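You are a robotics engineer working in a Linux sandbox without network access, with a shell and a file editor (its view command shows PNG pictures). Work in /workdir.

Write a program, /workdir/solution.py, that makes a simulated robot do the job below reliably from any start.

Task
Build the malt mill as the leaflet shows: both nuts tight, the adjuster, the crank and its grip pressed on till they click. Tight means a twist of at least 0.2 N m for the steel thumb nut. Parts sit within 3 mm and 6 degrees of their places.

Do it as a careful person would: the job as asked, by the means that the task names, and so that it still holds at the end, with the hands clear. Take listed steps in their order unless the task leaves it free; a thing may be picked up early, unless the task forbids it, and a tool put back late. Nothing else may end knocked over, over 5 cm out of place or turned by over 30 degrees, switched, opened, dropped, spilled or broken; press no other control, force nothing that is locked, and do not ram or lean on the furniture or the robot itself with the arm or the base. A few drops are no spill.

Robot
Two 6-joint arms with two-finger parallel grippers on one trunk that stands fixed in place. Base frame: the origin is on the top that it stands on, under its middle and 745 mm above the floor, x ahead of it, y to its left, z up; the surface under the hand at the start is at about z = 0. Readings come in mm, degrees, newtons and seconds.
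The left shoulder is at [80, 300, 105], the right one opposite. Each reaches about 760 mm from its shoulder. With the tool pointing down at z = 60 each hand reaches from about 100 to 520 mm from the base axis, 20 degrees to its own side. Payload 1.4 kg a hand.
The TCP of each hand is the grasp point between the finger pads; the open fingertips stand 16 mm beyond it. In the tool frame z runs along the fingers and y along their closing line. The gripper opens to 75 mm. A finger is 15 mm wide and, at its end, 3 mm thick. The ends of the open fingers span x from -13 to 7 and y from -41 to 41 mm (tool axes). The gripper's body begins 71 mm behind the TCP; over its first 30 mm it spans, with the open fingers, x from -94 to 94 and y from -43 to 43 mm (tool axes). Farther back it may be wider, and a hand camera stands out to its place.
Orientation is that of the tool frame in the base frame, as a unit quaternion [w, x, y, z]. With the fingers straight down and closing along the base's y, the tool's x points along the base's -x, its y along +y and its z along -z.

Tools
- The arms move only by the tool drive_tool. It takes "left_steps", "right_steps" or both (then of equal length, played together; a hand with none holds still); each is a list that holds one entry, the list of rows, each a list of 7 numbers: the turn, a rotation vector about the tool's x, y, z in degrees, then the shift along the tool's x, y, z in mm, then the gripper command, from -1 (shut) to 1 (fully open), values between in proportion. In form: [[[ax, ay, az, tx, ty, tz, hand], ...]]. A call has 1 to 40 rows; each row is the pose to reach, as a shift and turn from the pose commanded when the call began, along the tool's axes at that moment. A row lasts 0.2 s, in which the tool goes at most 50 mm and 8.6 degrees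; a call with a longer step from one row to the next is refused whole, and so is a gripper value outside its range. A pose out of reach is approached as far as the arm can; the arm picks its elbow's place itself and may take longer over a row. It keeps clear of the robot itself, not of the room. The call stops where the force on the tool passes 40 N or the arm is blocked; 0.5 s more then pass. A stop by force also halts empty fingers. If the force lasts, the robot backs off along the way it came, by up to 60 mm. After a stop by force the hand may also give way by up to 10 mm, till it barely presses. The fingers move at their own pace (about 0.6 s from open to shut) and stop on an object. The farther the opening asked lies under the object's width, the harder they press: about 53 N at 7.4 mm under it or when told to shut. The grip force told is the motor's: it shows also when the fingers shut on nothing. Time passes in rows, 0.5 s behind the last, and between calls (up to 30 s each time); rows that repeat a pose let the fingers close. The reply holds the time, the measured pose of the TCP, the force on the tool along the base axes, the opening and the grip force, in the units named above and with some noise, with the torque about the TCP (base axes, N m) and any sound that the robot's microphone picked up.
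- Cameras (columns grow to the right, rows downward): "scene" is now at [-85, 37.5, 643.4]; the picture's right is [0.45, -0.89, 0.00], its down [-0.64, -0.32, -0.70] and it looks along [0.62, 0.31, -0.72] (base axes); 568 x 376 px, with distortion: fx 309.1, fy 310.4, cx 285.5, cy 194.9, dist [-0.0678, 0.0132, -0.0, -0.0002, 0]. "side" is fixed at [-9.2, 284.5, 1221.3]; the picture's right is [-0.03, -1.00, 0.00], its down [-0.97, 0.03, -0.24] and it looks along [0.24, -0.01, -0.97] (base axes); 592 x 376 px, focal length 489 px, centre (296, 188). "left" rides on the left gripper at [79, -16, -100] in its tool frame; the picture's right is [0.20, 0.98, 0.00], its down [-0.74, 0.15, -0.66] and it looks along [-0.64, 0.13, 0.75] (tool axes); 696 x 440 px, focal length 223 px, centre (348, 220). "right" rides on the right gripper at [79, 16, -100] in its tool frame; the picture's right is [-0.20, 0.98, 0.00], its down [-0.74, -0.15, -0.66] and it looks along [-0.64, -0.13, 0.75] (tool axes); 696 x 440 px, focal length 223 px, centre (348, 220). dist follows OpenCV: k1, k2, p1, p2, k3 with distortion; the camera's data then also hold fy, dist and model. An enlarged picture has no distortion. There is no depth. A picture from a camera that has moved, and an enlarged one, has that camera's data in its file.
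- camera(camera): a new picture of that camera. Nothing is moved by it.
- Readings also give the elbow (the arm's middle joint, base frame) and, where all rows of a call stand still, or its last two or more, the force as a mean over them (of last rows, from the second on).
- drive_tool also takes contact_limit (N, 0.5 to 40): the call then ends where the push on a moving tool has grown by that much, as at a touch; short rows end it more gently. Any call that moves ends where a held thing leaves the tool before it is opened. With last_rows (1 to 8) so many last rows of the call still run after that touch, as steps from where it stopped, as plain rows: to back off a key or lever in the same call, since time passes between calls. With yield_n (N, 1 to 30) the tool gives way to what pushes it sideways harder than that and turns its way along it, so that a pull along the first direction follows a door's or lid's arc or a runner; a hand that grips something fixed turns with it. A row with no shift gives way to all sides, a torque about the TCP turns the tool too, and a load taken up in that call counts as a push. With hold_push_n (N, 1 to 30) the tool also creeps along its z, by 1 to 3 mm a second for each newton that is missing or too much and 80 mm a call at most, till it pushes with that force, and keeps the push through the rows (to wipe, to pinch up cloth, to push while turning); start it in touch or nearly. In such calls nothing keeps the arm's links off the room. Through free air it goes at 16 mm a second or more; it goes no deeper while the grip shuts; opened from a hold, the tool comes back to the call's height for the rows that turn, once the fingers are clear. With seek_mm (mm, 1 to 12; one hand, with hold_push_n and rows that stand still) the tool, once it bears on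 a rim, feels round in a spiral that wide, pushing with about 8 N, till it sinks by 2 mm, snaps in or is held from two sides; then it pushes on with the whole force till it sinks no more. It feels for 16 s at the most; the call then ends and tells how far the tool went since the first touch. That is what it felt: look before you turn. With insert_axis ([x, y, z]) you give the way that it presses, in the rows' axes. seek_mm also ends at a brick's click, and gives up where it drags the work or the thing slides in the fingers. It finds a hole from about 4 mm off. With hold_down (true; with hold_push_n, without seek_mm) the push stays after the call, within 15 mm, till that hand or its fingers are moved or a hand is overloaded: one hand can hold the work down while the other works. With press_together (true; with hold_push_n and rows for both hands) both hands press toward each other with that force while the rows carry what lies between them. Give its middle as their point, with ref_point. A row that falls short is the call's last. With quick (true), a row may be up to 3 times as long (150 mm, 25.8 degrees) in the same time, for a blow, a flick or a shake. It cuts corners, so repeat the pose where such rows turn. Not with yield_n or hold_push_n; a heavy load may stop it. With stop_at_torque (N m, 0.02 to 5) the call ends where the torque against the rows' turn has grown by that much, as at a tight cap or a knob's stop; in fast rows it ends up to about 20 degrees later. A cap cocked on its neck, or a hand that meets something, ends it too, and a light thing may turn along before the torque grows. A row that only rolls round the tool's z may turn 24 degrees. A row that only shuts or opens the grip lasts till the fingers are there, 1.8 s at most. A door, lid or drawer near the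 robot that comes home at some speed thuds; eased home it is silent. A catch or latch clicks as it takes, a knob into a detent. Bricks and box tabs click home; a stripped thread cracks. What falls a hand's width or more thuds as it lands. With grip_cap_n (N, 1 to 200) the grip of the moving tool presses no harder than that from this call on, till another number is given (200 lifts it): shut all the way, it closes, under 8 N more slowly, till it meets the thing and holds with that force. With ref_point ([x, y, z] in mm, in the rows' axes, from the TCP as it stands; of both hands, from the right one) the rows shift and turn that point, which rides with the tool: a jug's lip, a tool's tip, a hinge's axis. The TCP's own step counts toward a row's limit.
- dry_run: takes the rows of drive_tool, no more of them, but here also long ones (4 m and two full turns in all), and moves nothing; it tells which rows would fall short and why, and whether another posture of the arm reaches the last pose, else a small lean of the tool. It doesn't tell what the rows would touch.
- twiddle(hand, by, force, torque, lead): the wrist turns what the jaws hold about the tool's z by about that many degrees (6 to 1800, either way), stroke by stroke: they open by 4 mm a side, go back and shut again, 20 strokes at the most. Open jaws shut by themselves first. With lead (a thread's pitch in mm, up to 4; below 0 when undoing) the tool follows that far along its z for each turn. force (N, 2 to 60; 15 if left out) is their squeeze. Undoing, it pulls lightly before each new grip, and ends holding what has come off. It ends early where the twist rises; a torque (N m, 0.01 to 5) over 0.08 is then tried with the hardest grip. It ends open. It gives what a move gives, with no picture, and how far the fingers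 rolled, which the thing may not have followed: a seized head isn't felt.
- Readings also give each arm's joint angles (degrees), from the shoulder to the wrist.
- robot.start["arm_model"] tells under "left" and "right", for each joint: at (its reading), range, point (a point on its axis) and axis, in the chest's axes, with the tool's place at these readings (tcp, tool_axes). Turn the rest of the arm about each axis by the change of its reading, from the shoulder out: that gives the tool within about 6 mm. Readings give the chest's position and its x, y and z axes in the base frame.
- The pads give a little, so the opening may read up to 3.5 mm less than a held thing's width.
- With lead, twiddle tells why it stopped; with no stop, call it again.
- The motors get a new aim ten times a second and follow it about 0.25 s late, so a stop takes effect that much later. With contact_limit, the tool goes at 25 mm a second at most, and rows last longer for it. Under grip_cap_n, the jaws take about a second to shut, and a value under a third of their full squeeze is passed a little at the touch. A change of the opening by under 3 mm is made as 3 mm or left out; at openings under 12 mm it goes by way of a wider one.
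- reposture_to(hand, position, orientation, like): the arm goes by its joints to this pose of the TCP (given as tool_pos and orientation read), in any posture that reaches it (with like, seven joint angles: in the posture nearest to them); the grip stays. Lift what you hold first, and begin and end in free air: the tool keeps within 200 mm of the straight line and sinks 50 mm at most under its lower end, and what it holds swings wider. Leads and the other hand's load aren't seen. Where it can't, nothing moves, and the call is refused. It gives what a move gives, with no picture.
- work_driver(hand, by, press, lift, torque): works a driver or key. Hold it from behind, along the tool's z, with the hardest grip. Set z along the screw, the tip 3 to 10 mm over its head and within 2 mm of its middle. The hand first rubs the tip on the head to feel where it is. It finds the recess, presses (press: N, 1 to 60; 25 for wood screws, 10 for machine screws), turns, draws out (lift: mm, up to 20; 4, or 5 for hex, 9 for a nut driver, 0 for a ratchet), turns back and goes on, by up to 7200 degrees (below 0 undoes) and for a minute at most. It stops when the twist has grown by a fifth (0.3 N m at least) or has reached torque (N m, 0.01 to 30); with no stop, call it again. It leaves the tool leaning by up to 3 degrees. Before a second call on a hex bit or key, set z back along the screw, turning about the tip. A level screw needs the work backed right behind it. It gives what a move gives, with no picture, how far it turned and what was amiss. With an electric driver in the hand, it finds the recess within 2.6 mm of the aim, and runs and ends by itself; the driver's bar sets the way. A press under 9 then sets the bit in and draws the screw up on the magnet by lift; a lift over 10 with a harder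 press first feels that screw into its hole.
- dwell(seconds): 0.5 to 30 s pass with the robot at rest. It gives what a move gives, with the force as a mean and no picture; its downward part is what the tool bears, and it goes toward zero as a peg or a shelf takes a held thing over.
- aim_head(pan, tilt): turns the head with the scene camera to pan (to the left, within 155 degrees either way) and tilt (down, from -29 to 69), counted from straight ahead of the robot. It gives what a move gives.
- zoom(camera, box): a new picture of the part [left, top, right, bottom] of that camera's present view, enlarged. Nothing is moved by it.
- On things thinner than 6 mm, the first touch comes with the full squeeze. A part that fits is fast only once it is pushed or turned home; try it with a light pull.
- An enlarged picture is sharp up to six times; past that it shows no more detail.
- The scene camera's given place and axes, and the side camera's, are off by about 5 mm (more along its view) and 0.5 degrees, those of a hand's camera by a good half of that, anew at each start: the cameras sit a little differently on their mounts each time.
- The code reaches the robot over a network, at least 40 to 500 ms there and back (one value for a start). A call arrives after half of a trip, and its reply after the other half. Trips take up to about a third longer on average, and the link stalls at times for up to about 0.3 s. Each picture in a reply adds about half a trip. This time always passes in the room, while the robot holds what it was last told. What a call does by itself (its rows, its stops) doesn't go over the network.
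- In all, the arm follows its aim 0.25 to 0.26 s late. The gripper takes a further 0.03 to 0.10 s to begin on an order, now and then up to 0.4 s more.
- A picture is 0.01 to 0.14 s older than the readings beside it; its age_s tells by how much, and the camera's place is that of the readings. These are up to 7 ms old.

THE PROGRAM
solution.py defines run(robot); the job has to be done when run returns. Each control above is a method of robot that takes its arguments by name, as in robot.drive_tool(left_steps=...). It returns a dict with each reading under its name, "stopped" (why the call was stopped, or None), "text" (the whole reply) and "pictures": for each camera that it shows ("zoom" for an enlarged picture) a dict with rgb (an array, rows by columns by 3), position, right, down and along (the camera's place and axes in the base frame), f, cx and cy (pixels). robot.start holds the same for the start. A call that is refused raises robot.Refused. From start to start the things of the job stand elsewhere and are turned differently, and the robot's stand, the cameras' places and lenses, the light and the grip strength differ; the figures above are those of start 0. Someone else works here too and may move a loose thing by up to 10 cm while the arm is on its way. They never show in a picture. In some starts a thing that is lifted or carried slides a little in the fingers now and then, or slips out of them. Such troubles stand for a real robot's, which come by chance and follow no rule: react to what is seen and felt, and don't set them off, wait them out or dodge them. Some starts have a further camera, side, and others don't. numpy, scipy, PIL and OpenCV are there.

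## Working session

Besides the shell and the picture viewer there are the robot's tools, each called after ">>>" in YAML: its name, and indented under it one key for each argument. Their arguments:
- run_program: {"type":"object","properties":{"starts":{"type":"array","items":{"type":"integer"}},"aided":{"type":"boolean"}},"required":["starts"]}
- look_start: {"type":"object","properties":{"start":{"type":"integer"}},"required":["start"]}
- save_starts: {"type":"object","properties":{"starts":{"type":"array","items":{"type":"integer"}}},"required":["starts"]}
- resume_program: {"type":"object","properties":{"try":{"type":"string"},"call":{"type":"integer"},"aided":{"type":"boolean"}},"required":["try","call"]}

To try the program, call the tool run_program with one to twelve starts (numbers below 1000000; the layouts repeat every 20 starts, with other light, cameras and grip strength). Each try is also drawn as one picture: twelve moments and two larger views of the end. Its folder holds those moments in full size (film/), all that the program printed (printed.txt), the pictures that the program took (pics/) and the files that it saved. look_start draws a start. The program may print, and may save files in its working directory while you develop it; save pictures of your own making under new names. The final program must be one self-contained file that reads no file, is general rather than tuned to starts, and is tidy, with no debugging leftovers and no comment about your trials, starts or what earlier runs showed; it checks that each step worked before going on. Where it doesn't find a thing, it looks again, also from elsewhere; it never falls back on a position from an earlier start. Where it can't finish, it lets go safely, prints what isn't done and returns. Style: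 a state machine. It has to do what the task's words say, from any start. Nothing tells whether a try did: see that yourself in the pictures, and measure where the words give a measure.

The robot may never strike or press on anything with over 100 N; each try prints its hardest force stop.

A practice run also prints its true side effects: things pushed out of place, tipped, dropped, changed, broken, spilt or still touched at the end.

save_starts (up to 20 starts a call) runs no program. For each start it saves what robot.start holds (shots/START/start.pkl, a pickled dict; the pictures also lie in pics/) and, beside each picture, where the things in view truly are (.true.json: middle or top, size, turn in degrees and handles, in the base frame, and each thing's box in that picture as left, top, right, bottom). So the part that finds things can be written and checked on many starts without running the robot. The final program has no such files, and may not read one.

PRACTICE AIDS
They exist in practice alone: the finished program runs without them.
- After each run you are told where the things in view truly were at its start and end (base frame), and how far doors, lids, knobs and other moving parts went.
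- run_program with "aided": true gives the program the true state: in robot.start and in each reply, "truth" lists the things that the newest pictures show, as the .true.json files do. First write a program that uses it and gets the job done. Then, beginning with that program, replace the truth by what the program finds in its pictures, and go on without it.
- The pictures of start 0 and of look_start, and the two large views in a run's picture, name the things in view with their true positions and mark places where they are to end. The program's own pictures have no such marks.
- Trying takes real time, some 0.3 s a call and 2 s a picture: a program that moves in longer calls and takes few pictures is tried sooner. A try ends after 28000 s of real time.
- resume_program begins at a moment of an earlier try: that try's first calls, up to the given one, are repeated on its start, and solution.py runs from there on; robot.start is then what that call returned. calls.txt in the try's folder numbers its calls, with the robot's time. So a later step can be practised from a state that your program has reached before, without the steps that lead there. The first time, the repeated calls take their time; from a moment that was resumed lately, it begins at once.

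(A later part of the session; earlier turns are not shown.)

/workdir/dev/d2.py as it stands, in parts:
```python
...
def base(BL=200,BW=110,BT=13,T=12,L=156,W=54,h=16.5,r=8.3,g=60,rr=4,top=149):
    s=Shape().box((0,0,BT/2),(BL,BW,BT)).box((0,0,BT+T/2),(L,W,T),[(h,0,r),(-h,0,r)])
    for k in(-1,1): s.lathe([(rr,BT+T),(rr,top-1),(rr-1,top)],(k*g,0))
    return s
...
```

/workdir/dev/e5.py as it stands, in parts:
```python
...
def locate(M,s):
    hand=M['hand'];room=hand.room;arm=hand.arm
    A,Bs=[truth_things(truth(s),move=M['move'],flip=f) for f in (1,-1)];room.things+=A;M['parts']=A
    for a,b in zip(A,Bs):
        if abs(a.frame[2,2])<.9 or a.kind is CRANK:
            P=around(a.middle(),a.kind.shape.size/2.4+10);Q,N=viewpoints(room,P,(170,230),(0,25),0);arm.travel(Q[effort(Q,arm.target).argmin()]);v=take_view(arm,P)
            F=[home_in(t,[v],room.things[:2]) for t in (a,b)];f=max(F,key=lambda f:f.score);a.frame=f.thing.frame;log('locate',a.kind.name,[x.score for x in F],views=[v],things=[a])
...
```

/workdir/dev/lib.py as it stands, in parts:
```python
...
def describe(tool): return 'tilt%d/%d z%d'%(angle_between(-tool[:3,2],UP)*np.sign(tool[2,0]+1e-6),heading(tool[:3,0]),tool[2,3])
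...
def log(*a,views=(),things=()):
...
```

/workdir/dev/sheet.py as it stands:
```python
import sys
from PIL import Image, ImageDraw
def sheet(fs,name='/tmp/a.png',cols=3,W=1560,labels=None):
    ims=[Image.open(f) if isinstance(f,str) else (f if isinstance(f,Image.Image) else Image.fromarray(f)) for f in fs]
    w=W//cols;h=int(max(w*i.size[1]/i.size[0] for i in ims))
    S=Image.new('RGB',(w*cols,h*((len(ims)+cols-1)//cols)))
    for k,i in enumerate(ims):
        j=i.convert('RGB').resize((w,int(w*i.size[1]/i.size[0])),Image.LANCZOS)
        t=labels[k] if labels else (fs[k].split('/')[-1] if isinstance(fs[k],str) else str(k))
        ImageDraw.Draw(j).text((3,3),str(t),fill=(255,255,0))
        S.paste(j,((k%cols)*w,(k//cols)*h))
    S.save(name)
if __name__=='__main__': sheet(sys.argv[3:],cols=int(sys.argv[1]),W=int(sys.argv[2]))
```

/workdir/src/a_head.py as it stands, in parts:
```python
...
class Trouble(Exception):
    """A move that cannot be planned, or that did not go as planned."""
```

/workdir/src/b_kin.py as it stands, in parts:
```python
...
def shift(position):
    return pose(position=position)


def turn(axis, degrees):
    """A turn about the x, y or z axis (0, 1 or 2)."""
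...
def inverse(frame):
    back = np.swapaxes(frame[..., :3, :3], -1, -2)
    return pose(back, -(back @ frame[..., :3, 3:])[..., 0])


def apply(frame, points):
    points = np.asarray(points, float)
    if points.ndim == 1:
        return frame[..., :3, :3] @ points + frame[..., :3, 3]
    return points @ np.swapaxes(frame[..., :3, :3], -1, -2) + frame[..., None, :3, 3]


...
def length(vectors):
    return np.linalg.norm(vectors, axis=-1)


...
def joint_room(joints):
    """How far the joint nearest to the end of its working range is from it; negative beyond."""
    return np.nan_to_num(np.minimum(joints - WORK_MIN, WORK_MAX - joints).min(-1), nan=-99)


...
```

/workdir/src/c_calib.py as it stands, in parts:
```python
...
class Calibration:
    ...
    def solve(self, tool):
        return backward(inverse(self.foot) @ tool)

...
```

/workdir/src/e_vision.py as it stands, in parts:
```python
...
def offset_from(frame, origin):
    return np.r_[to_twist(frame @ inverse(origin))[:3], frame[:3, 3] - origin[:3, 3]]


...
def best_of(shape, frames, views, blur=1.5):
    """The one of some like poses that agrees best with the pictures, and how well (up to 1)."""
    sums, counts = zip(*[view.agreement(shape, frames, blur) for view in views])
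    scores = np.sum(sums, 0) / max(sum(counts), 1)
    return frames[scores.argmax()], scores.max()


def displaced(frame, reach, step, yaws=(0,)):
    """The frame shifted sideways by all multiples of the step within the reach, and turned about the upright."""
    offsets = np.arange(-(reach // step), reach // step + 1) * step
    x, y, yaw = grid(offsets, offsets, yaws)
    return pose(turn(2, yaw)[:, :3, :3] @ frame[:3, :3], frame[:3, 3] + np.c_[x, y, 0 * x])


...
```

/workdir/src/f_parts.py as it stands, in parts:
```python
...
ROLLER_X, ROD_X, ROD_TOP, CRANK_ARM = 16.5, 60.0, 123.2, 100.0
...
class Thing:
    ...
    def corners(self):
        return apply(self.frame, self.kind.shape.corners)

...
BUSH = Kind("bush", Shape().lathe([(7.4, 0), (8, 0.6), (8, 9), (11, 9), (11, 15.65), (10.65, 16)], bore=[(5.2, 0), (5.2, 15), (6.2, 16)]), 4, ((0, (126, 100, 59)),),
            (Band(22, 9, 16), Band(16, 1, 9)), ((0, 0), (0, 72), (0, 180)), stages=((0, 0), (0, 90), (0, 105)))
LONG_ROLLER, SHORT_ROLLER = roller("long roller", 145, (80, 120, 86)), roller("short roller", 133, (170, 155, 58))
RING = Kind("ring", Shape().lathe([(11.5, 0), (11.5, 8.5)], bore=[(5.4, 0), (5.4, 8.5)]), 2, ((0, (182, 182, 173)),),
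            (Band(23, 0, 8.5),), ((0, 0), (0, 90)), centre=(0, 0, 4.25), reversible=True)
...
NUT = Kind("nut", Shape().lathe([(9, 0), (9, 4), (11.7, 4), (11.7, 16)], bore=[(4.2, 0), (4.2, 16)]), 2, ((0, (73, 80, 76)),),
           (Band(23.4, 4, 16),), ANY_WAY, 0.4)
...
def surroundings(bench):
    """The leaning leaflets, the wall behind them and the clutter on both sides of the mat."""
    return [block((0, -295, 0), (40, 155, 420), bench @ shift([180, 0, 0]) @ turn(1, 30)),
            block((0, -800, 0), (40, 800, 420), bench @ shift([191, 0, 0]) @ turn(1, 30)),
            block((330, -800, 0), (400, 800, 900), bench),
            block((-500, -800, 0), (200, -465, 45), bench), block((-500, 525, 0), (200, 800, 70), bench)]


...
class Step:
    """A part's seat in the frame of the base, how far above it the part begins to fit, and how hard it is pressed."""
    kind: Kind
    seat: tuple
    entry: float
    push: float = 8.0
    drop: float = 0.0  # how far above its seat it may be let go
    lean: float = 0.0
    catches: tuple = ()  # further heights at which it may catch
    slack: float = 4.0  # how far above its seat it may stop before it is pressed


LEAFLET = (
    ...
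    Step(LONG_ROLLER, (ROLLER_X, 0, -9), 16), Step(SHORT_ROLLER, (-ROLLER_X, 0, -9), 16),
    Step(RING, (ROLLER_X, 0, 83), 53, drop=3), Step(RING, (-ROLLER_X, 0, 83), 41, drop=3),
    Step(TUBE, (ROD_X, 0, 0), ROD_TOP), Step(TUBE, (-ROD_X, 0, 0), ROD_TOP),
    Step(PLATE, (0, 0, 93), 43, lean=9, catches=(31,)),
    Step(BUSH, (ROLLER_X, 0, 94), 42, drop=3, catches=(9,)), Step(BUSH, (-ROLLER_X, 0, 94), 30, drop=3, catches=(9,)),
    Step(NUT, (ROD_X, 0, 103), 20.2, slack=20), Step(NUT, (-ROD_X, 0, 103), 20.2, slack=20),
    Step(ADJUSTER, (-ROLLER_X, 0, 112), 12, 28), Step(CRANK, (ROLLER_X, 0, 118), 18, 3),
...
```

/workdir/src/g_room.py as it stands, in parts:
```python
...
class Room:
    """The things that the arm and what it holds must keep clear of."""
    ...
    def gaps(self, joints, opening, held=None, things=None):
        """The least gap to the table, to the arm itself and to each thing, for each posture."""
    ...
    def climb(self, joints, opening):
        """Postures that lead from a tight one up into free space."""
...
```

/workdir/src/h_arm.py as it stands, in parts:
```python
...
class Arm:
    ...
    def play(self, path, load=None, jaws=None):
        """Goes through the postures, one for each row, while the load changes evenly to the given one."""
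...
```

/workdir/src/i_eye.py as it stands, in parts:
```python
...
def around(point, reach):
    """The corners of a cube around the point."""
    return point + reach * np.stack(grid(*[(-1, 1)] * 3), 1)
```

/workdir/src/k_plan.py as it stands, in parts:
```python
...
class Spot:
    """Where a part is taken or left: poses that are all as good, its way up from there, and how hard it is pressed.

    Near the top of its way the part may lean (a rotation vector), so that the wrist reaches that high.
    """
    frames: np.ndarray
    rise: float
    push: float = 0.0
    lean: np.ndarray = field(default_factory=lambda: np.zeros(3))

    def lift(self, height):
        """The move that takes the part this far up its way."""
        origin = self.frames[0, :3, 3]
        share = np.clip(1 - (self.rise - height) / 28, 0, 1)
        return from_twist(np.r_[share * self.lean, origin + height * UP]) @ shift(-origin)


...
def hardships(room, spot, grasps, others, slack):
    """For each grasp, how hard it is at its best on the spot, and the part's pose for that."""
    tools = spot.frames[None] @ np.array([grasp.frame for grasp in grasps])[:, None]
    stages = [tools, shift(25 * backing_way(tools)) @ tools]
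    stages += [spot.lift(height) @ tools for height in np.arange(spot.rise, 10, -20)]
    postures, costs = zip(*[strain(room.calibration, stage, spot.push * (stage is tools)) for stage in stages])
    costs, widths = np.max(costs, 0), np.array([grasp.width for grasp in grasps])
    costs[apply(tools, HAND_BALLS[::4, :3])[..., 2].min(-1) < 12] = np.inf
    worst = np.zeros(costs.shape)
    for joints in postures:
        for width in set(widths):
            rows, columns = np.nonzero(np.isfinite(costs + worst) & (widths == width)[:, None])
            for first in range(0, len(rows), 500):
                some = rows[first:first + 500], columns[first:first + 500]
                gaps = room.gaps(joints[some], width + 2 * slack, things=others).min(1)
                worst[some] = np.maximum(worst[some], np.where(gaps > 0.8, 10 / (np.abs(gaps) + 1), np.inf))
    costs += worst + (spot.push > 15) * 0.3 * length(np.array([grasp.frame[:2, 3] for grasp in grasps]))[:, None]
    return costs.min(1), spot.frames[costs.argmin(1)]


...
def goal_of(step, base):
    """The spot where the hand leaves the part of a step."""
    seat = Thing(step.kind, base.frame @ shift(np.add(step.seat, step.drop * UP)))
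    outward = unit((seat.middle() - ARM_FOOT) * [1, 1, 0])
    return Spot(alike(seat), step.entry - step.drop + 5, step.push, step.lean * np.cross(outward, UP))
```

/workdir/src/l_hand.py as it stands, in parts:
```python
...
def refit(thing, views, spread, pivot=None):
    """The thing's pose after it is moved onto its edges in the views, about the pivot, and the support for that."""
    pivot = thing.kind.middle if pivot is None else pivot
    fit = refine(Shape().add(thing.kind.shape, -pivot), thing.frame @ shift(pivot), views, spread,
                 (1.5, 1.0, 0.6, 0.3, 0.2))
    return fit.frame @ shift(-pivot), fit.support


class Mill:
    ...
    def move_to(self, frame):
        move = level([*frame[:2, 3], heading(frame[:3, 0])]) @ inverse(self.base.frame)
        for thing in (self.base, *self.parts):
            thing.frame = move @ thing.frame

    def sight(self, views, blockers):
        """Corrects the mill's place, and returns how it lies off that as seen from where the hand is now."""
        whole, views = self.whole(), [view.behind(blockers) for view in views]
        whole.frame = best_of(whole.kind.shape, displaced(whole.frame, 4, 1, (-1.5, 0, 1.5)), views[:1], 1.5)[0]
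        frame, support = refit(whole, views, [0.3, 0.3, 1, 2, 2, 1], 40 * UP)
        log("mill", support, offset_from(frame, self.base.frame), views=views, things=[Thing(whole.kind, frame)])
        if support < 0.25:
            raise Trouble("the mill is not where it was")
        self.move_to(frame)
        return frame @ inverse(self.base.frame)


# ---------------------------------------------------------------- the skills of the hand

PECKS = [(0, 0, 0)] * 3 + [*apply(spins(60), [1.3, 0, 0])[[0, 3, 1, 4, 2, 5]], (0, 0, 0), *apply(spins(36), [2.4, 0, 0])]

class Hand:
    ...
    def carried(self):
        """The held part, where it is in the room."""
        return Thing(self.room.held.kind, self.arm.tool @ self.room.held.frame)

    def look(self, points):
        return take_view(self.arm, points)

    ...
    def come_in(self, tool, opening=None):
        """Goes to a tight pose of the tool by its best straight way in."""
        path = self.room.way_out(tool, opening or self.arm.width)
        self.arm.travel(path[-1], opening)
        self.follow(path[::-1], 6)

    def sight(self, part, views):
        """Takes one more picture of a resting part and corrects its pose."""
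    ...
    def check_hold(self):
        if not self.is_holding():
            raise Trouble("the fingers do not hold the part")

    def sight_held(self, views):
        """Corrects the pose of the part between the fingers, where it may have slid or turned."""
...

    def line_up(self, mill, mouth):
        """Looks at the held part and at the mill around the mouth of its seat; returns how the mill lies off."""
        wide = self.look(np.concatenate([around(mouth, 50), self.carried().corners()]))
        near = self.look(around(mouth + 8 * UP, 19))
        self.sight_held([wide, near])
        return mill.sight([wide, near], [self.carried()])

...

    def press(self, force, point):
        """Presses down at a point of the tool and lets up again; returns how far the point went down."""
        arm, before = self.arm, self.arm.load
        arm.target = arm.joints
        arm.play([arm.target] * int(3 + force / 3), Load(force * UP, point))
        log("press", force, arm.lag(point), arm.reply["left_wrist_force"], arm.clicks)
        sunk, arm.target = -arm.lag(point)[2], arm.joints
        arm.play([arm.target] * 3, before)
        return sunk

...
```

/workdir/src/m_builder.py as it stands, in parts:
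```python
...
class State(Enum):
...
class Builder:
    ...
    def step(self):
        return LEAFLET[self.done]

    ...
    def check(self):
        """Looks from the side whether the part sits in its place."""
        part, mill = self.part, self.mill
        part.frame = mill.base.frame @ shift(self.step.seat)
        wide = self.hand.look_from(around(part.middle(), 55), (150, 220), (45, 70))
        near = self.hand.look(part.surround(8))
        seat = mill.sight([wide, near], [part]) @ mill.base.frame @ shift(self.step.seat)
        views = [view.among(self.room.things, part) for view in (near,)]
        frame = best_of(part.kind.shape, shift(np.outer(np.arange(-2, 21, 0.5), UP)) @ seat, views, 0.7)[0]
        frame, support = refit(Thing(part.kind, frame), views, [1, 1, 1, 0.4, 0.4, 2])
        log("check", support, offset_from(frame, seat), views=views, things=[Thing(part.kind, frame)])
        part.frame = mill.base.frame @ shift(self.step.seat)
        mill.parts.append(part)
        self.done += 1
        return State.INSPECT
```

View /workdir/runs/021_start10/film.png

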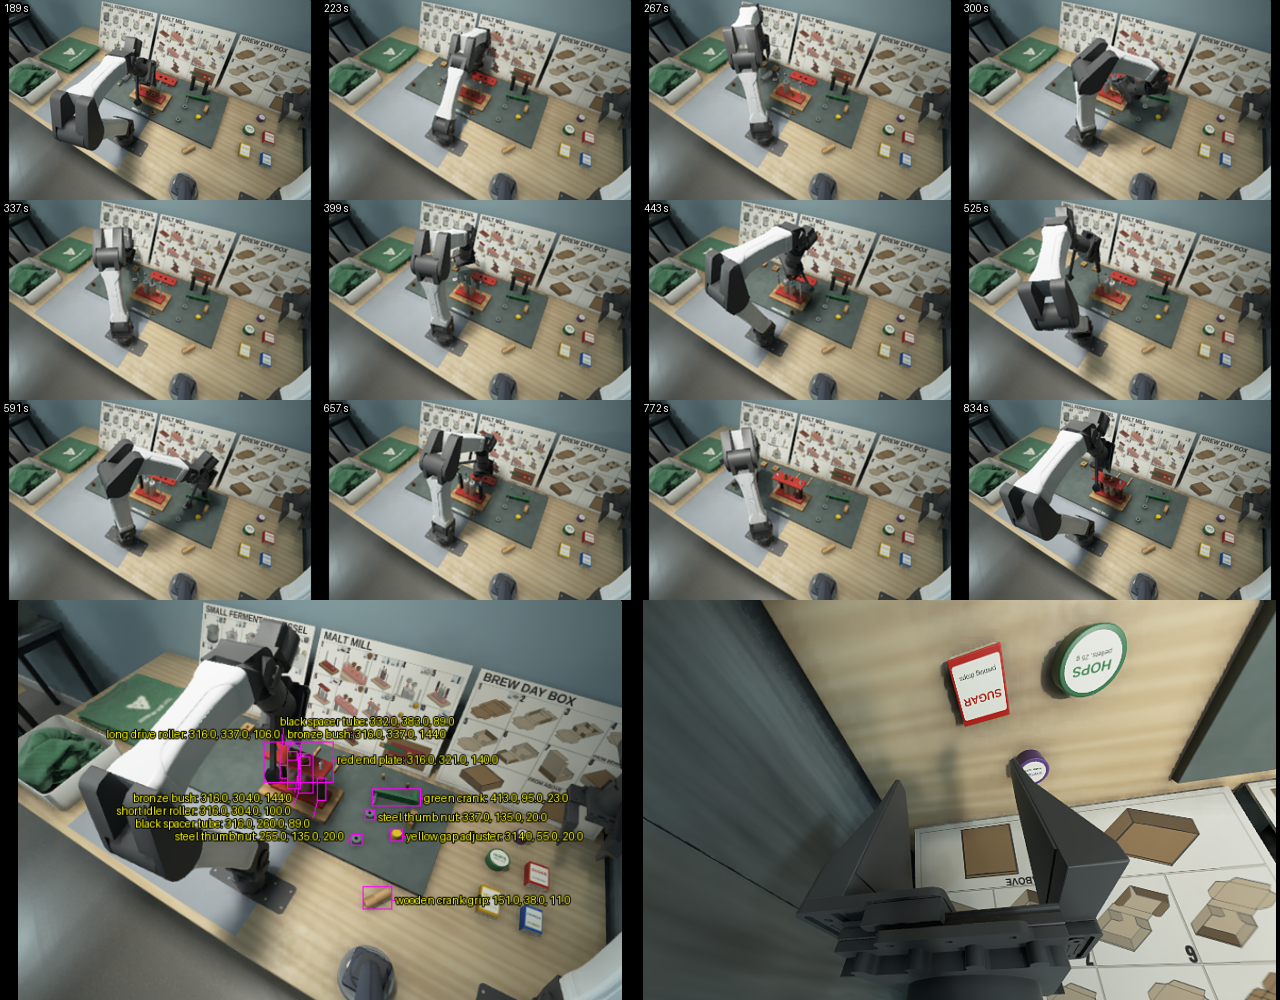

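```bash
cd /workdir/dev; o=../runs/021_start10/ov; python sheet.py 2 1400 $o/041.jpg $o/042.jpg $o/043.jpg $o/044.jpg $o/056.jpg $o/057.jpg; grep -v "^sight\|^STATE [GI]" ../runs/021_start10/log.txt | cut -c1-110 | sed 's/(0, 0, 0)/-/' | awk '/^PLAN 6/{exit} 1' | head -80
```

```text
held 0.52 0.51 [ 0.1 0.1 0.1 -1.1 -0.4 2. ] 30.70 #1 #2 @174
mill 0.55 [-0.1 0. -0.1 -1.2 -0.1 0.5] #3 #4 @174
go 19 - [0. 0. 0.] [0.6 1.5 0.5] -5.30 0 @175
go 19 - [0.5 1.1 0. ] [1.2 0.9 1.5] -5.40 0 @176
go 19 - [1.3 1.7 0. ] [-0.7 0.9 1.2] -4.30 0 @177
go 14.00 - [0.8 2.3 0. ] [ 0.2 -0.3 2.4] -4.00 0 @178
go 9.00 - [0.8 2.3 0. ] [ 0.6 -0.8 2.6] -5.60 0 @179
go 4.00 - [0.8 2.3 0. ] [ 0.5 -0.5 2. ] -4.40 0 @180
go -1.00 - [0.8 2.3 0. ] [ 0.6 -0.7 2.7] -4.40 0 @181
go -6.00 - [0.8 2.3 0. ] [ 0.6 -0.4 6.3] -2.40 0 @182
press 8.00 [0.3 1. 0.3] [-1.1 1.4 7. ] 0 @183
height 0.58 @184
STATE CHECK @187
mill 0.63 [0.2 0.2 0. 0.7 1.1 0.6] #5 #6 @190
check 0.65 [ 0.1 0. -0.  0.4 0.4 0.4] #7 @190
inspect ring [10.3] [ 0.2 -0.5 -7. -0.  0.8 1.4] #8 #9 @194
PLAN 4 ring 18.15 23 5 tilt-40/-161 z30 tilt-40/162 z144 True @194
miss [-0.  0.2 0.2 -0.4 -0.8 -0.6] 32.60 @204
shut 21.10 54.80 [ 0.2 0.8 -0.6] @205
lifted [-0.1 -1.3 -5.8] [0.6 1.6 0.4] @207
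held 0.46 0.44 [ 0.1 -0.1 -0.1 0.3 -0.1 -0.4] 21.10 #13 @208
held 0.54 0.51 [-0.  0.4 0.  0.4 0.1 -0.6] 21.10 #14 #15 @212
mill 0.38 [-0.4 -0.1 -0.4 -0.1 -0.9 0.8] #16 #17 @212
go 56 - [0. 0. 0.] [0.4 0.5 0.9] 0.10 0 @213
go 51.00 - [0.3 0.4 0. ] [-0.2 0.5 0.3] 0.40 0 @214
go 46.00 - [0.3 0.4 0. ] [-0.4 0.2 0.8] 0.80 0 @215
go 34.00 - [0.3 0.4 0. ] [-0.6 0.5 0.8] 0.40 0 @216
go 22.00 - [0.3 0.4 0. ] [-0.1 0.1 1. ] 0.20 0 @217
go 10.00 - [0.3 0.4 0. ] [-0.3 0.  0.6] -0.30 0 @218
go 5.00 - [0.3 0.4 0. ] [-0.1 0.3 1.1] 0.20 0 @219
go 0.00 - [0.3 0.4 0. ] [-0.3 0.5 1.5] 0.60 0 @220
go -5.00 - [0.3 0.4 0. ] [1.8 0.7 5.6] 2.60 0 @221
go -17.00 - [0.3 0.4 0. ] [ 8.4 -0.4 18.3] 7.20 0 @222
press 8.00 [-3.2 0.2 0.2] [-2. -0.6 10.9] 0 @223
height 1.53 @224
STATE CHECK @227
mill 0.45 [-0.3 0.3 0.2 1.2 0.1 0.3] #18 #19 @230
check 0.54 [ 0.9 0.6 -0.  0.1 0.4 0.8] #20 @230
inspect ring [10.4] [-0.4 -0.6 -0.  0.1 0.3 -0.1] #21 #22 @234
PLAN 5 ring 20.11 23 5 tilt-30/152 z30 tilt-30/-125 z145 True @234
miss [ 0.  0.1 0.1 -0.6 -0.2 -0.8] 33.10 @251
shut 21.80 54.70 [-0.1 -0.2 -0.8] @252
lifted [ 0.3 -0.8 -2.6] [-0.3 0.4 0. ] @254
held 0.44 0.45 [-0.1 -0.  0.1 -0.2 0.2 0.1] 21.80 #27 @255
held 0.49 0.49 [ 0.1 0.1 -0. -0.2 -0.  0.3] 21.80 #28 #29 @259
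mill 0.48 [-0.3 0.3 0.2 -0.7 -0.2 1.2] #30 #31 @259
go 44 - [0. 0. 0.] [-0.2 0.2 1.1] 0.20 0 @260
go 39.00 - [-0.2 0.2 0. ] [0.3 0.1 0.8] 0.10 0 @261
go 34.00 - [-0.2 0.2 0. ] [0.4 0.5 0.9] 1.10 0 @262
go 22.00 - [-0.2 0.2 0. ] [ 0.1 0.3 -0.1] 0.00 0 @263
go 10.00 - [-0.2 0.2 0. ] [0.6 0.4 0.9] 0.90 0 @264
go 5.00 - [-0.2 0.2 0. ] [0.3 0.1 1.1] -0.50 0 @265
go 0.00 - [-0.2 0.2 0. ] [ 0.4 -0.1 0.6] 0.10 0 @266
go -5.00 - [-0.2 0.2 0. ] [1.1 0.2 4.3] 2.70 0 @267
press 8.00 [-0.2 0.5 -0.2] [1.3 0.6 8.3] 0 @268
height -0.95 @269
STATE CHECK @272
mill 0.38 [-0.2 0.3 0.2 0.3 -0.  0.4] #32 #33 @275
check 0.58 [ 0.3 -0.4 0.  0.1 -0.1 0.2] #34 @275
inspect tube [10.2] [-0.3 -0.1 -0. -0. -0.3 -0.5] #35 #36 @279
```

View /tmp/a.png

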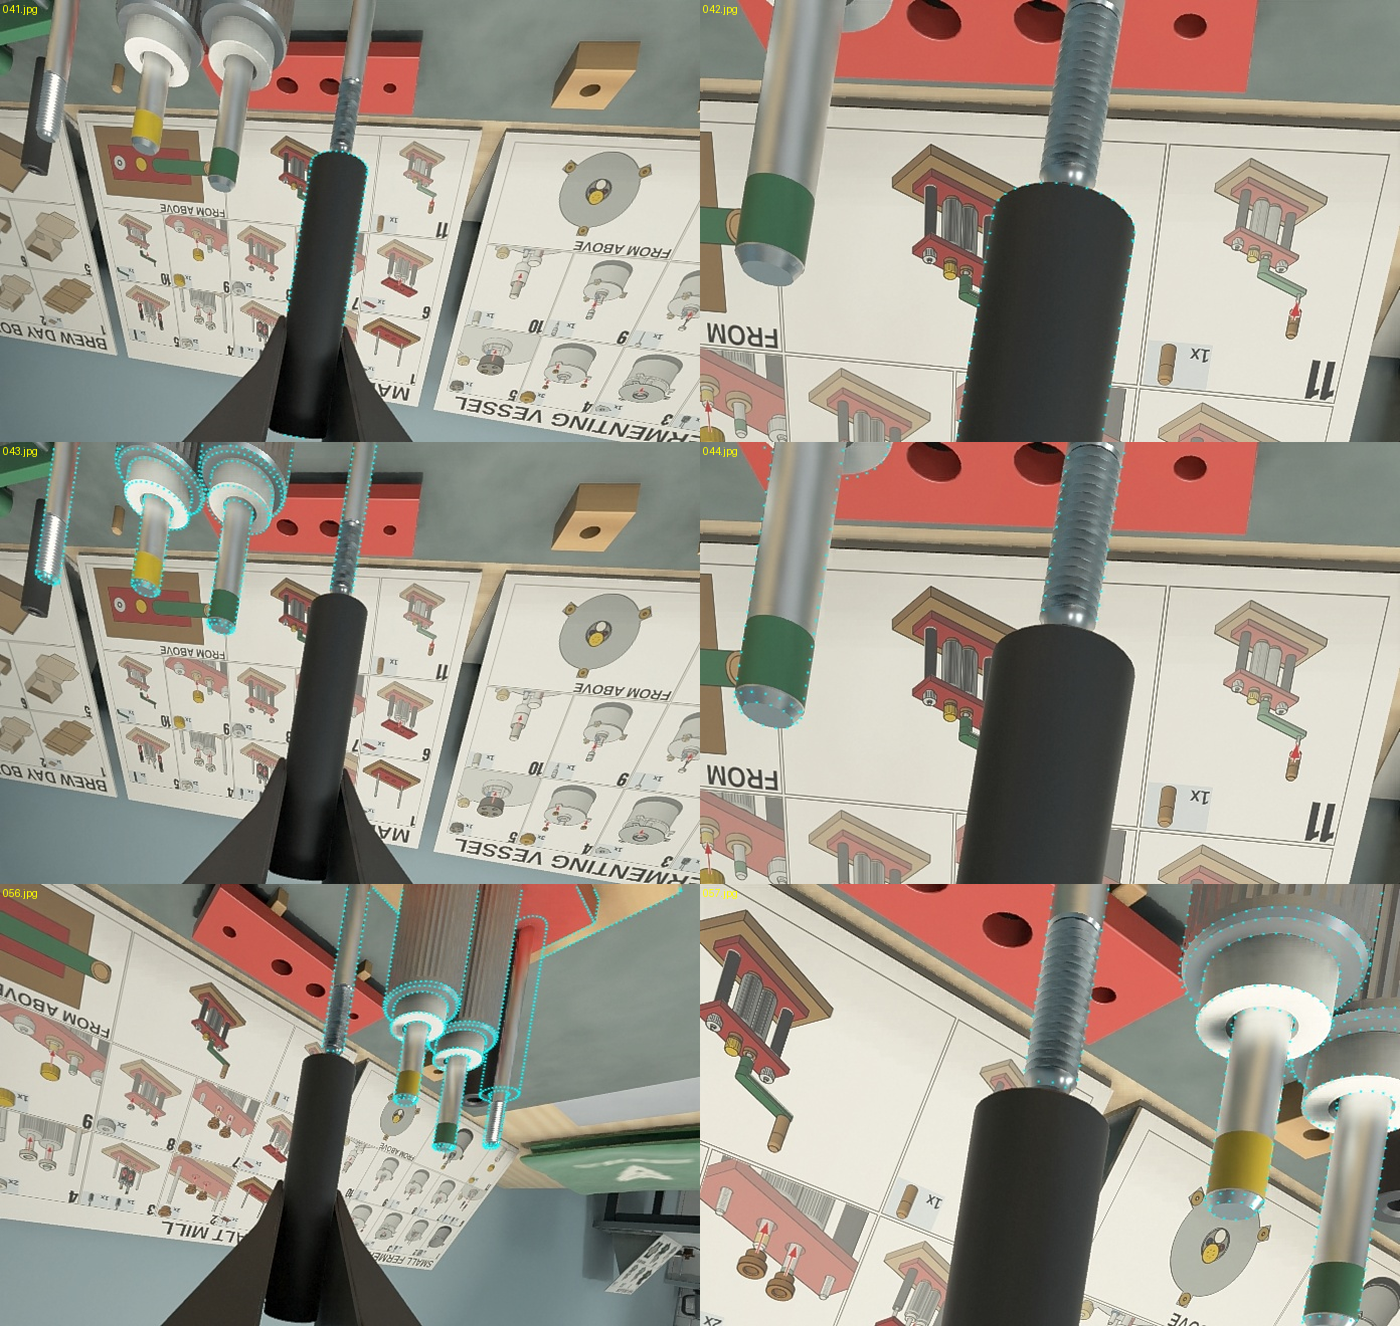

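```bash
cd /workdir/dev
cat > n1.py <<'E'
from lib import *
room=Room();bench=Thing(BENCH,shift([360,320,0]));base=Thing(BASE,bench.frame@shift([-45,0,41.6])@turn(2,90))
room.things=[base,bench]+surroundings(bench.frame)+TRUNK+[Thing(st.kind,base.frame@shift(st.seat)) for st in LEAFLET[:11]]
H=np.arange(-180,180,10)
for side in(1,-1):
  for z in (123,103):
    print('side',side,'z',z)
    for tilt in (-40,-30,-20,-10,-5,0,5,10,20,30,40):
        T=base.frame@shift([side*60,0,z+10])@turn(2,H-90)@turn(1,180+tilt)@shift(-PAD_POINTS[2])
        q=room.calibration.solve(T);r=joint_room(q);g=room.gaps(np.nan_to_num(q),32).min(1)
        print('%4d'%tilt,describe(T[18]),''.join('#' if a>6 and b>2 else '+' if a>1 and b>2 else 'x' if a>1 else '.' for a,b in zip(r,g)))
E
OMP_NUM_THREADS=1 python n1.py
```

```text
side 1 z 123
 -40 tilt-40/180 z178 .............##############+........
 -30 tilt-29/180 z179 ............+##############+........
 -20 tilt-19/180 z179 ............++#############+........
 -10 tilt-9/180 z180 ............++++#########+++........
  -5 tilt-4/180 z180 .............+++++++++++++++........
   0 tilt0/180 z180 ....................................
   5 tilt4/180 z180 .......+++.....................++...
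  10 tilt10/180 z180 .......+++....................+++...
  20 tilt19/180 z180 .......##+....................++#+..
  30 tilt30/180 z180 ......x##+....................+###..
  40 tilt39/180 z180 ......xx#+....................+###..
side 1 z 103
 -40 tilt-40/180 z158 ............xxxxxxxxxxxxxxxx........
 -30 tilt-29/180 z159 ............xxxxxxxxxxxxxxxxx.......
 -20 tilt-19/180 z159 ...........xxxxxxxxxxxxxxxxxxx......
 -10 tilt-9/180 z160 ..........xxxxxxxxxxxxxxxxxxxxx.....
  -5 tilt-4/180 z160 ........xxxxxxxxxxxxxxxxxxxxxxxx....
   0 tilt0/180 z160 ........xxxxxxxxxxxxxxxxxxxxxxxxx...
   5 tilt4/180 z160 .......xxxxxxxx..........xxxxxxxx...
  10 tilt10/180 z160 .......xxxxxx..............xxxxxx...
  20 tilt19/180 z160 .......xxxxx.................xxxxx..
  30 tilt30/180 z160 ......xxxxx..................xxxxx..
  40 tilt39/180 z160 ......xxxxx...................xxxx..
side -1 z 123
 -40 tilt-40/180 z178 ..........+#############+...........
 -30 tilt-29/180 z179 ..........+#############+...........
 -20 tilt-19/180 z179 ..........+#############++..........
 -10 tilt-9/180 z180 ..........+++#########++++..........
  -5 tilt-4/180 z180 ..........+++++++++++++++...........
   0 tilt0/180 z180 ....................................
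   5 tilt4/180 z180 .....++.....................++......
  10 tilt10/180 z180 .....+++....................+++.....
  20 tilt19/180 z180 ....##++....................+##.....
  30 tilt30/180 z180 ....##++....................+x#+....
  40 tilt39/180 z180 ...+##+.....................xxx#....
side -1 z 103
 -40 tilt-40/180 z158 ..........xxxxxxxxxxxxxxxx..........
 -30 tilt-29/180 z159 .........xxxxxxxxxxxxxxxxx..........
 -20 tilt-19/180 z159 ........xxxxxxxxxxxxxxxxxxx.........
 -10 tilt-9/180 z160 .......xxxxxxxxxxxxxxxxxxxxx........
  -5 tilt-4/180 z160 .....xxxxxxxxxxxxxxxxxxxxxxxxx......
   0 tilt0/180 z160 .....xxxxxxxxxxxxxxxxxxxxxxxxx......
   5 tilt4/180 z160 .....xxxxxxxx.........xxxxxxxx......
  10 tilt10/180 z160 .....xxxxxx..............xxxxxx.....
  20 tilt19/180 z160 ....xxxxx.................xxxxx.....
  30 tilt30/180 z160 ....xxxxx..................xxxxx....
  40 tilt39/180 z160 ...xxxxx...................xxxxx....
```

```bash
cd /workdir; python - <<'E'
s=open('src/l_hand.py').read()
old=s[s.index("    def sight(self, views, blockers):"):s.index("# ---------------------------------------------------------------- the skills")]
new='''    def locate(self, views):
        """Corrects the mill's place by views that show much of it, and returns how it lies off that in them."""
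        whole = self.whole()
        whole.frame = best_of(whole.kind.shape, displaced(whole.frame, 5, 1, (-3, -1.5, 0, 1.5, 3)), views[:1], 1.5)[0]
        frame, support = refit(whole, views, [0.3, 0.3, 1, 2, 2, 1], 40 * UP)
        log("mill", support, offset_from(frame, self.base.frame), views=views, things=[Thing(whole.kind, frame)])
        if support < 0.25:
            raise Trouble("the mill is not where it was")
        self.move_to(frame)
        return frame @ inverse(self.base.frame)

    def offset(self, views):
        """How the mill lies off its place, by the little that the calibration misses in the posture of the views."""
        whole = self.whole()
        frame, support = refit(whole, views, [0.15, 0.15, 0.25, 0.7, 0.7, 0.7], 60 * UP)
        log("offset", support, offset_from(frame, self.base.frame), views=views, things=[Thing(whole.kind, frame)])
        return frame @ inverse(self.base.frame)


'''
s=s.replace(old,new)
old=s[s.index("    def line_up("):s.index("    def press(")]
new='''    def line_up(self, mill, step):
        """Looks at the held part and at the mouth of its seat; returns how the mill and that mouth lie off."""
        mouth = apply(mill.base.frame, step.seat + step.entry * UP)
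        views = [self.look(np.concatenate([around(mouth, 50), self.carried().corners()])), self.look(around(mouth, 22))]
        self.sight_held(views)
        views = [view.behind([self.carried()]) for view in views]
        fix, sway = mill.offset(views), np.zeros(3)
        for roller in mill.parts:
            if roller.kind is step.loose_host:
                views = [view.behind(view.blockers + [part for part in mill.parts if part is not roller]) for view in views]
                frame, support = refit(Thing(roller.kind, fix @ roller.frame), views, [0.5, 0.5] + [0.05] * 4, 8 * UP)
                sway = apply(frame @ inverse(roller.frame) - fix, mouth) * [1, 1, 0]
                log("sway", support, sway, views=views[1:], things=[Thing(roller.kind, frame)])
        return fix, sway

    def insert(self, mill, step, plan):
        """Brings the held part over its seat, lines it up by sight and lowers it, trying around where it catches."""
        arm, room = self.arm, self.room
        fix, sway, trim, height = np.eye(4), np.zeros(3), np.zeros(3), step.entry + 4
        seat = inverse(mill.base.frame) @ plan.target

        def tool_at(height, aside=np.zeros(3)):
            lift = inverse(plan.target) @ plan.spot.lift(height - step.drop) @ plan.target
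            aside = aside + sway * np.clip((height - 9) / 18, 0, 1)
            return shift(aside) @ fix @ mill.base.frame @ seat @ lift @ inverse(room.held.frame)

        def go(*heights):
            """Goes through the heights and tells how far off the last the part has ended."""
            arm.play(room.calibration.solve(np.array([tool_at(height, peck - trim) for height in heights + heights[-1:]])))
            self.check_hold()
            log("go", heights[-1], peck, trim, arm.lag(room.held.frame[:3, 3]) - trim, arm.push, arm.clicks)
            return arm.lag(room.held.frame[:3, 3]) - trim

        self.come_in(tool_at(height))
        for attempt, peck in enumerate(PECKS):
            if attempt in (0, 2, 9):
                fix, sway = self.line_up(mill, step)
            for _ in range(3):
                off = go(height + 2, height + 2, height + 0.5, height - 1)
                trim[:2] += 0.7 * off[:2]
                if length(off[:2]) < 0.7:
                    break
            aim, idle, behind, floor = height - 1, arm.push, off[2], step.slack - 8
            while aim > floor and length(off[:2]) < 4 and (arm.push < idle + 3.5 or off[2] < behind + 2.5):
                below = [mouth for mouth in (step.entry, *step.catches, floor + 5) if mouth < aim + 5]
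                last, aim = aim, max(aim - np.clip(aim - max(below, default=0) - 2, 5, 15), floor)
                off = go(*np.linspace(last, aim, 5)[1:])
            if aim + off[2] < step.slack and length(off[:2]) < 5:
                return aim + off[2]
            height = step.entry + 4 if length(off[:2]) > 4 else min(aim + off[2] + 4, step.entry + 4)
            go(*np.linspace(aim, height, int((height - aim) / 4) + 3)[1:])
        raise Trouble(f"the {step.kind.name} does not go in")

'''
s=s.replace(old,new)
open('src/l_hand.py','w').write(s)
s=open('src/m_builder.py').read()
s=s.replace("mill.sight([wide, near], [part]) @","mill.locate([wide.behind([part]), near.behind([part])]) @")
open('src/m_builder.py','w').write(s)
s=open('src/f_parts.py').read()
s=s.replace("    slack: float = 4.0  # how far above its seat it may stop before it is pressed\n","    slack: float = 4.0  # how far above its seat it may stop before it is pressed\n    loose_host: Kind = None  # the roller that it goes onto while that can still sway\n")
s=s.replace("Step(RING, (ROLLER_X, 0, 83), 53, drop=3), Step(RING, (-ROLLER_X, 0, 83), 41, drop=3),","Step(RING, (ROLLER_X, 0, 83), 53, drop=3, loose_host=LONG_ROLLER),\n    Step(RING, (-ROLLER_X, 0, 83), 41, drop=3, loose_host=SHORT_ROLLER),")
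s=s.replace("Step(BUSH, (ROLLER_X, 0, 94), 42, drop=3, catches=(9,)), Step(BUSH, (-ROLLER_X, 0, 94), 30, drop=3, catches=(9,)),","Step(BUSH, (ROLLER_X, 0, 94), 42, drop=3, catches=(9,), loose_host=LONG_ROLLER),\n    Step(BUSH, (-ROLLER_X, 0, 94), 30, drop=3, catches=(9,), loose_host=SHORT_ROLLER),")
s=s.replace("slack=20)","slack=22)")
open('src/f_parts.py','w').write(s)
s=open('src/k_plan.py').read()
s=s.replace("    lean: np.ndarray = field(default_factory=lambda: np.zeros(3))\n","    lean: np.ndarray = field(default_factory=lambda: np.zeros(3))\n    stroke: float = 0.0  # how far it is turned clockwise there\n")
s=s.replace("""    stages += [spot.lift(height) @ tools for height in np.arange(spot.rise, 10, -20)]
""","""    stages += [spot.lift(height) @ tools for height in np.arange(spot.rise, 10, -20)]
    if spot.stroke:
        axis = shift(spot.frames[0, :3, 3])
        stages += [axis @ turn(2, -share * spot.stroke) @ inverse(axis) @ stage
                   for share in (0.5, 1) for stage in (tools, stages[2])]
""")
s=s.replace("step.push, step.lean * np.cross(outward, UP))","step.push, step.lean * np.cross(outward, UP),\n                110 * (step.kind is NUT))")
open('src/k_plan.py','w').write(s)
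E
cat >> dev/h.py <<'E'
class Nut1(Aided):
    def insert(s):
        hh=s.hand.insert(s.mill,s.step,s.plan);log('inserted',hh);s.done=99;return State.SCREW
E
CLS=Nut1 ./go 12 021_start10:481
```

```text
(no output)
```

>>> resume_program:
  try: "021_start10"
  call: 481

```text
start 10: the program crashed; ended at 839 s after 4 calls; force stops 2, the hardest at 113 N; side effects: none; picture: runs/022_start10/film.png
truly, at the start (base frame, mm): bronze bush middle [262.0, 579.0, 20.0], turned -107.0 degrees; bronze bush middle [368.0, 609.0, 20.0], turned 24.0 degrees; bronze bush middle [232.0, 260.0, 20.0], turned -46.0 degrees; bronze bush middle [238.0, 651.0, 20.0], turned 30.0 degrees; long drive roller middle [482.0, 434.0, 28.0], turned 68.0 degrees; short idler roller middle [363.0, 518.0, 28.0], turned -91.0 degrees; white thrust ring middle [418.0, 674.0, 17.0], turned 139.0 degrees; black spacer tube middle [470.0, 150.0, 59.0], turned -90.0 degrees; white thrust ring middle [382.0, 465.0, 17.0], turned 146.0 degrees; black spacer tube middle [470.0, 80.0, 59.0], turned -90.0 degrees; red end plate middle [460.0, 320.0, 27.0], turned -90.0 degrees; steel thumb nut middle [337.0, 135.0, 20.0], turned 179.0 degrees; steel thumb nut middle [255.0, 135.0, 20.0], turned -15.0 degrees; yellow gap adjuster middle [314.0, 55.0, 20.0], turned -65.0 degrees; green crank middle [413.0, 95.0, 23.0], turned -80.0 degrees; wooden crank grip middle [151.0, 38.0, 11.0], turned 54.0 degrees
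truly, at the end (base frame, mm): bronze bush middle [324.0, 271.0, 57.0], turned -14.0 degrees; bronze bush middle [232.0, 260.0, 20.0], turned -46.0 degrees; bronze bush middle [238.0, 651.0, 20.0], turned 30.0 degrees; long drive roller middle [111.0, 372.0, 16.0], turned 0.0 degrees; short idler roller middle [340.0, 331.0, 58.0], turned 166.0 degrees; white thrust ring middle [111.0, 412.0, 15.0], turned 178.0 degrees; black spacer tube middle [375.0, 355.0, 89.0], turned -117.0 degrees; white thrust ring middle [347.0, 360.0, 57.0], turned -13.0 degrees; black spacer tube middle [313.0, 247.0, 89.0], turned -22.0 degrees; red end plate middle [452.0, 319.0, 27.0], turned -97.0 degrees; steel thumb nut middle [337.0, 135.0, 20.0], turned 178.0 degrees; steel thumb nut middle [255.0, 135.0, 20.0], turned -16.0 degrees; yellow gap adjuster middle [314.0, 55.0, 20.0], turned -65.0 degrees; green crank middle [413.0, 95.0, 23.0], turned -80.0 degrees; wooden crank grip middle [151.0, 38.0, 11.0], turned 54.0 degrees; sugar drops carton middle [365.0, -270.0, 11.0], turned -86.0 degrees
Traceback (most recent call last):
  File "solution.py", line 3, in run
    def run(robot): h.run(robot,until=12,state={ 10:'021_start10:481',},cls=h.Nut1)
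                    ~~~~~^^^^^^^^^^^^^^^^^^^^^^^^^^^^^^^^^^^^^^^^^^^^^^^^^^^^^^^^^^
  File "/workdir/dev/h.py", line 22, in run
    b.advance();save_state(b,robot,b.state.name)
    ~~~~~~~~~^^
  File "/workdir/src/m_builder.py", line 39, in advance
    self.state = getattr(self, self.state.name.lower())()
                 ~~~~~~~~~~~~~~~~~~~~~~~~~~~~~~~~~~~~~~^^
  File "/workdir/dev/h.py", line 11, in survey
    if self.mill.parts or self.loose: raise Trouble('lost '+self.step.kind.name)
                                      ^^^^^^^^^^^^^^^^^^^^^^^^^^^^^^^^^^^^^^^^^^
lib.Trouble: lost nut
```

```bash
cd /workdir; cat runs/022_start10/log.txt; cd dev; python sheet.py 3 1500 ../runs/022_start10/ov/*.jpg
```

```text
inspect nut [-10.5 -10.5] [ 0.  0. -11. -20.5 -20.5  0. ] #1 #2 @485
STATE SURVEY @485
```

View /tmp/a.png

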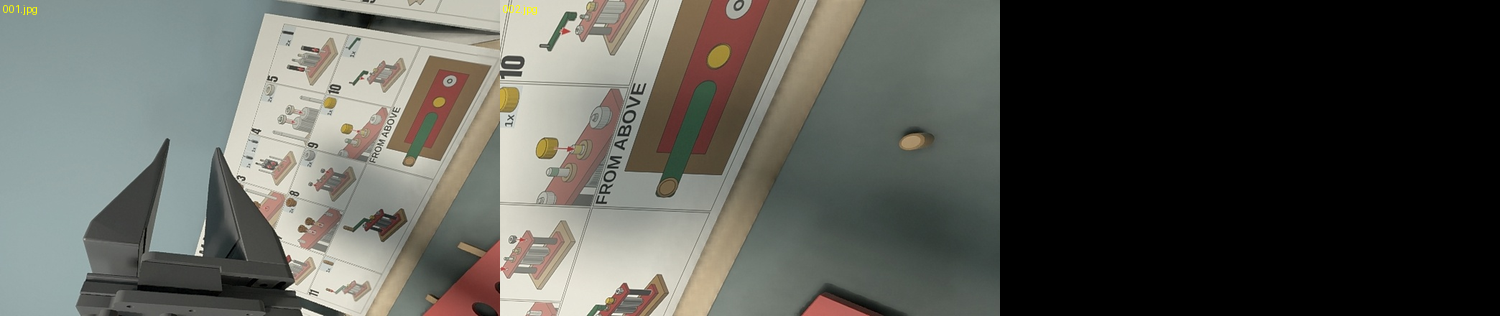

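```bash
cd /workdir/runs; for r in 018_start10 020_start10 021_start10 022_start10; do echo == $r; wc -l $r/calls.txt; head -3 $r/calls.txt | cut -c1-200; tail -2 $r/calls.txt| cut -c1-200; done; sed -n '110,115p;167,173p' 021_start10/calls.txt | cut -c1-160; echo; sed -n '110,115p;167,173p' 022_start10/calls.txt | cut -c1-160; grep -n -i "stop" 022_start10/calls.txt | head
```

```text
== 018_start10
116 018_start10/calls.txt
1 0.8 s reposture_to
2 3.6 s drive_tool
3 8.4 s drive_tool
115 197.8 s drive_tool
116 197.9 s zoom
== 020_start10
169 020_start10/calls.txt
1 0.8 s reposture_to
2 3.6 s drive_tool
3 8.4 s drive_tool
168 290.0 s drive_tool
169 290.0 s zoom
== 021_start10
481 021_start10/calls.txt
1 0.8 s reposture_to
2 3.6 s drive_tool
3 8.4 s drive_tool
480 834.0 s zoom
481 834.2 s zoom
== 022_start10
485 022_start10/calls.txt
1 0.8 s reposture_to
2 3.6 s drive_tool
3 8.4 s drive_tool
484 839.1 s drive_tool
485 839.1 s zoom
110 188.6 s drive_tool
111 188.7 s zoom
112 188.9 s zoom
113 194.5 s drive_tool
114 194.6 s zoom
115 197.6 s drive_tool
167 287.9 s drive_tool
168 290.0 s drive_tool
169 290.0 s zoom
170 300.4 s drive_tool
171 301.4 s drive_tool
172 303.0 s drive_tool
173 303.1 s zoom

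110 188.6 s drive_tool
111 188.7 s zoom
112 188.9 s zoom
113 194.5 s drive_tool
114 194.6 s zoom
115 197.6 s drive_tool
167 287.9 s drive_tool
168 290.0 s drive_tool
169 290.0 s zoom
170 300.4 s drive_tool
171 301.4 s drive_tool
172 303.0 s drive_tool
173 303.1 s zoom
```

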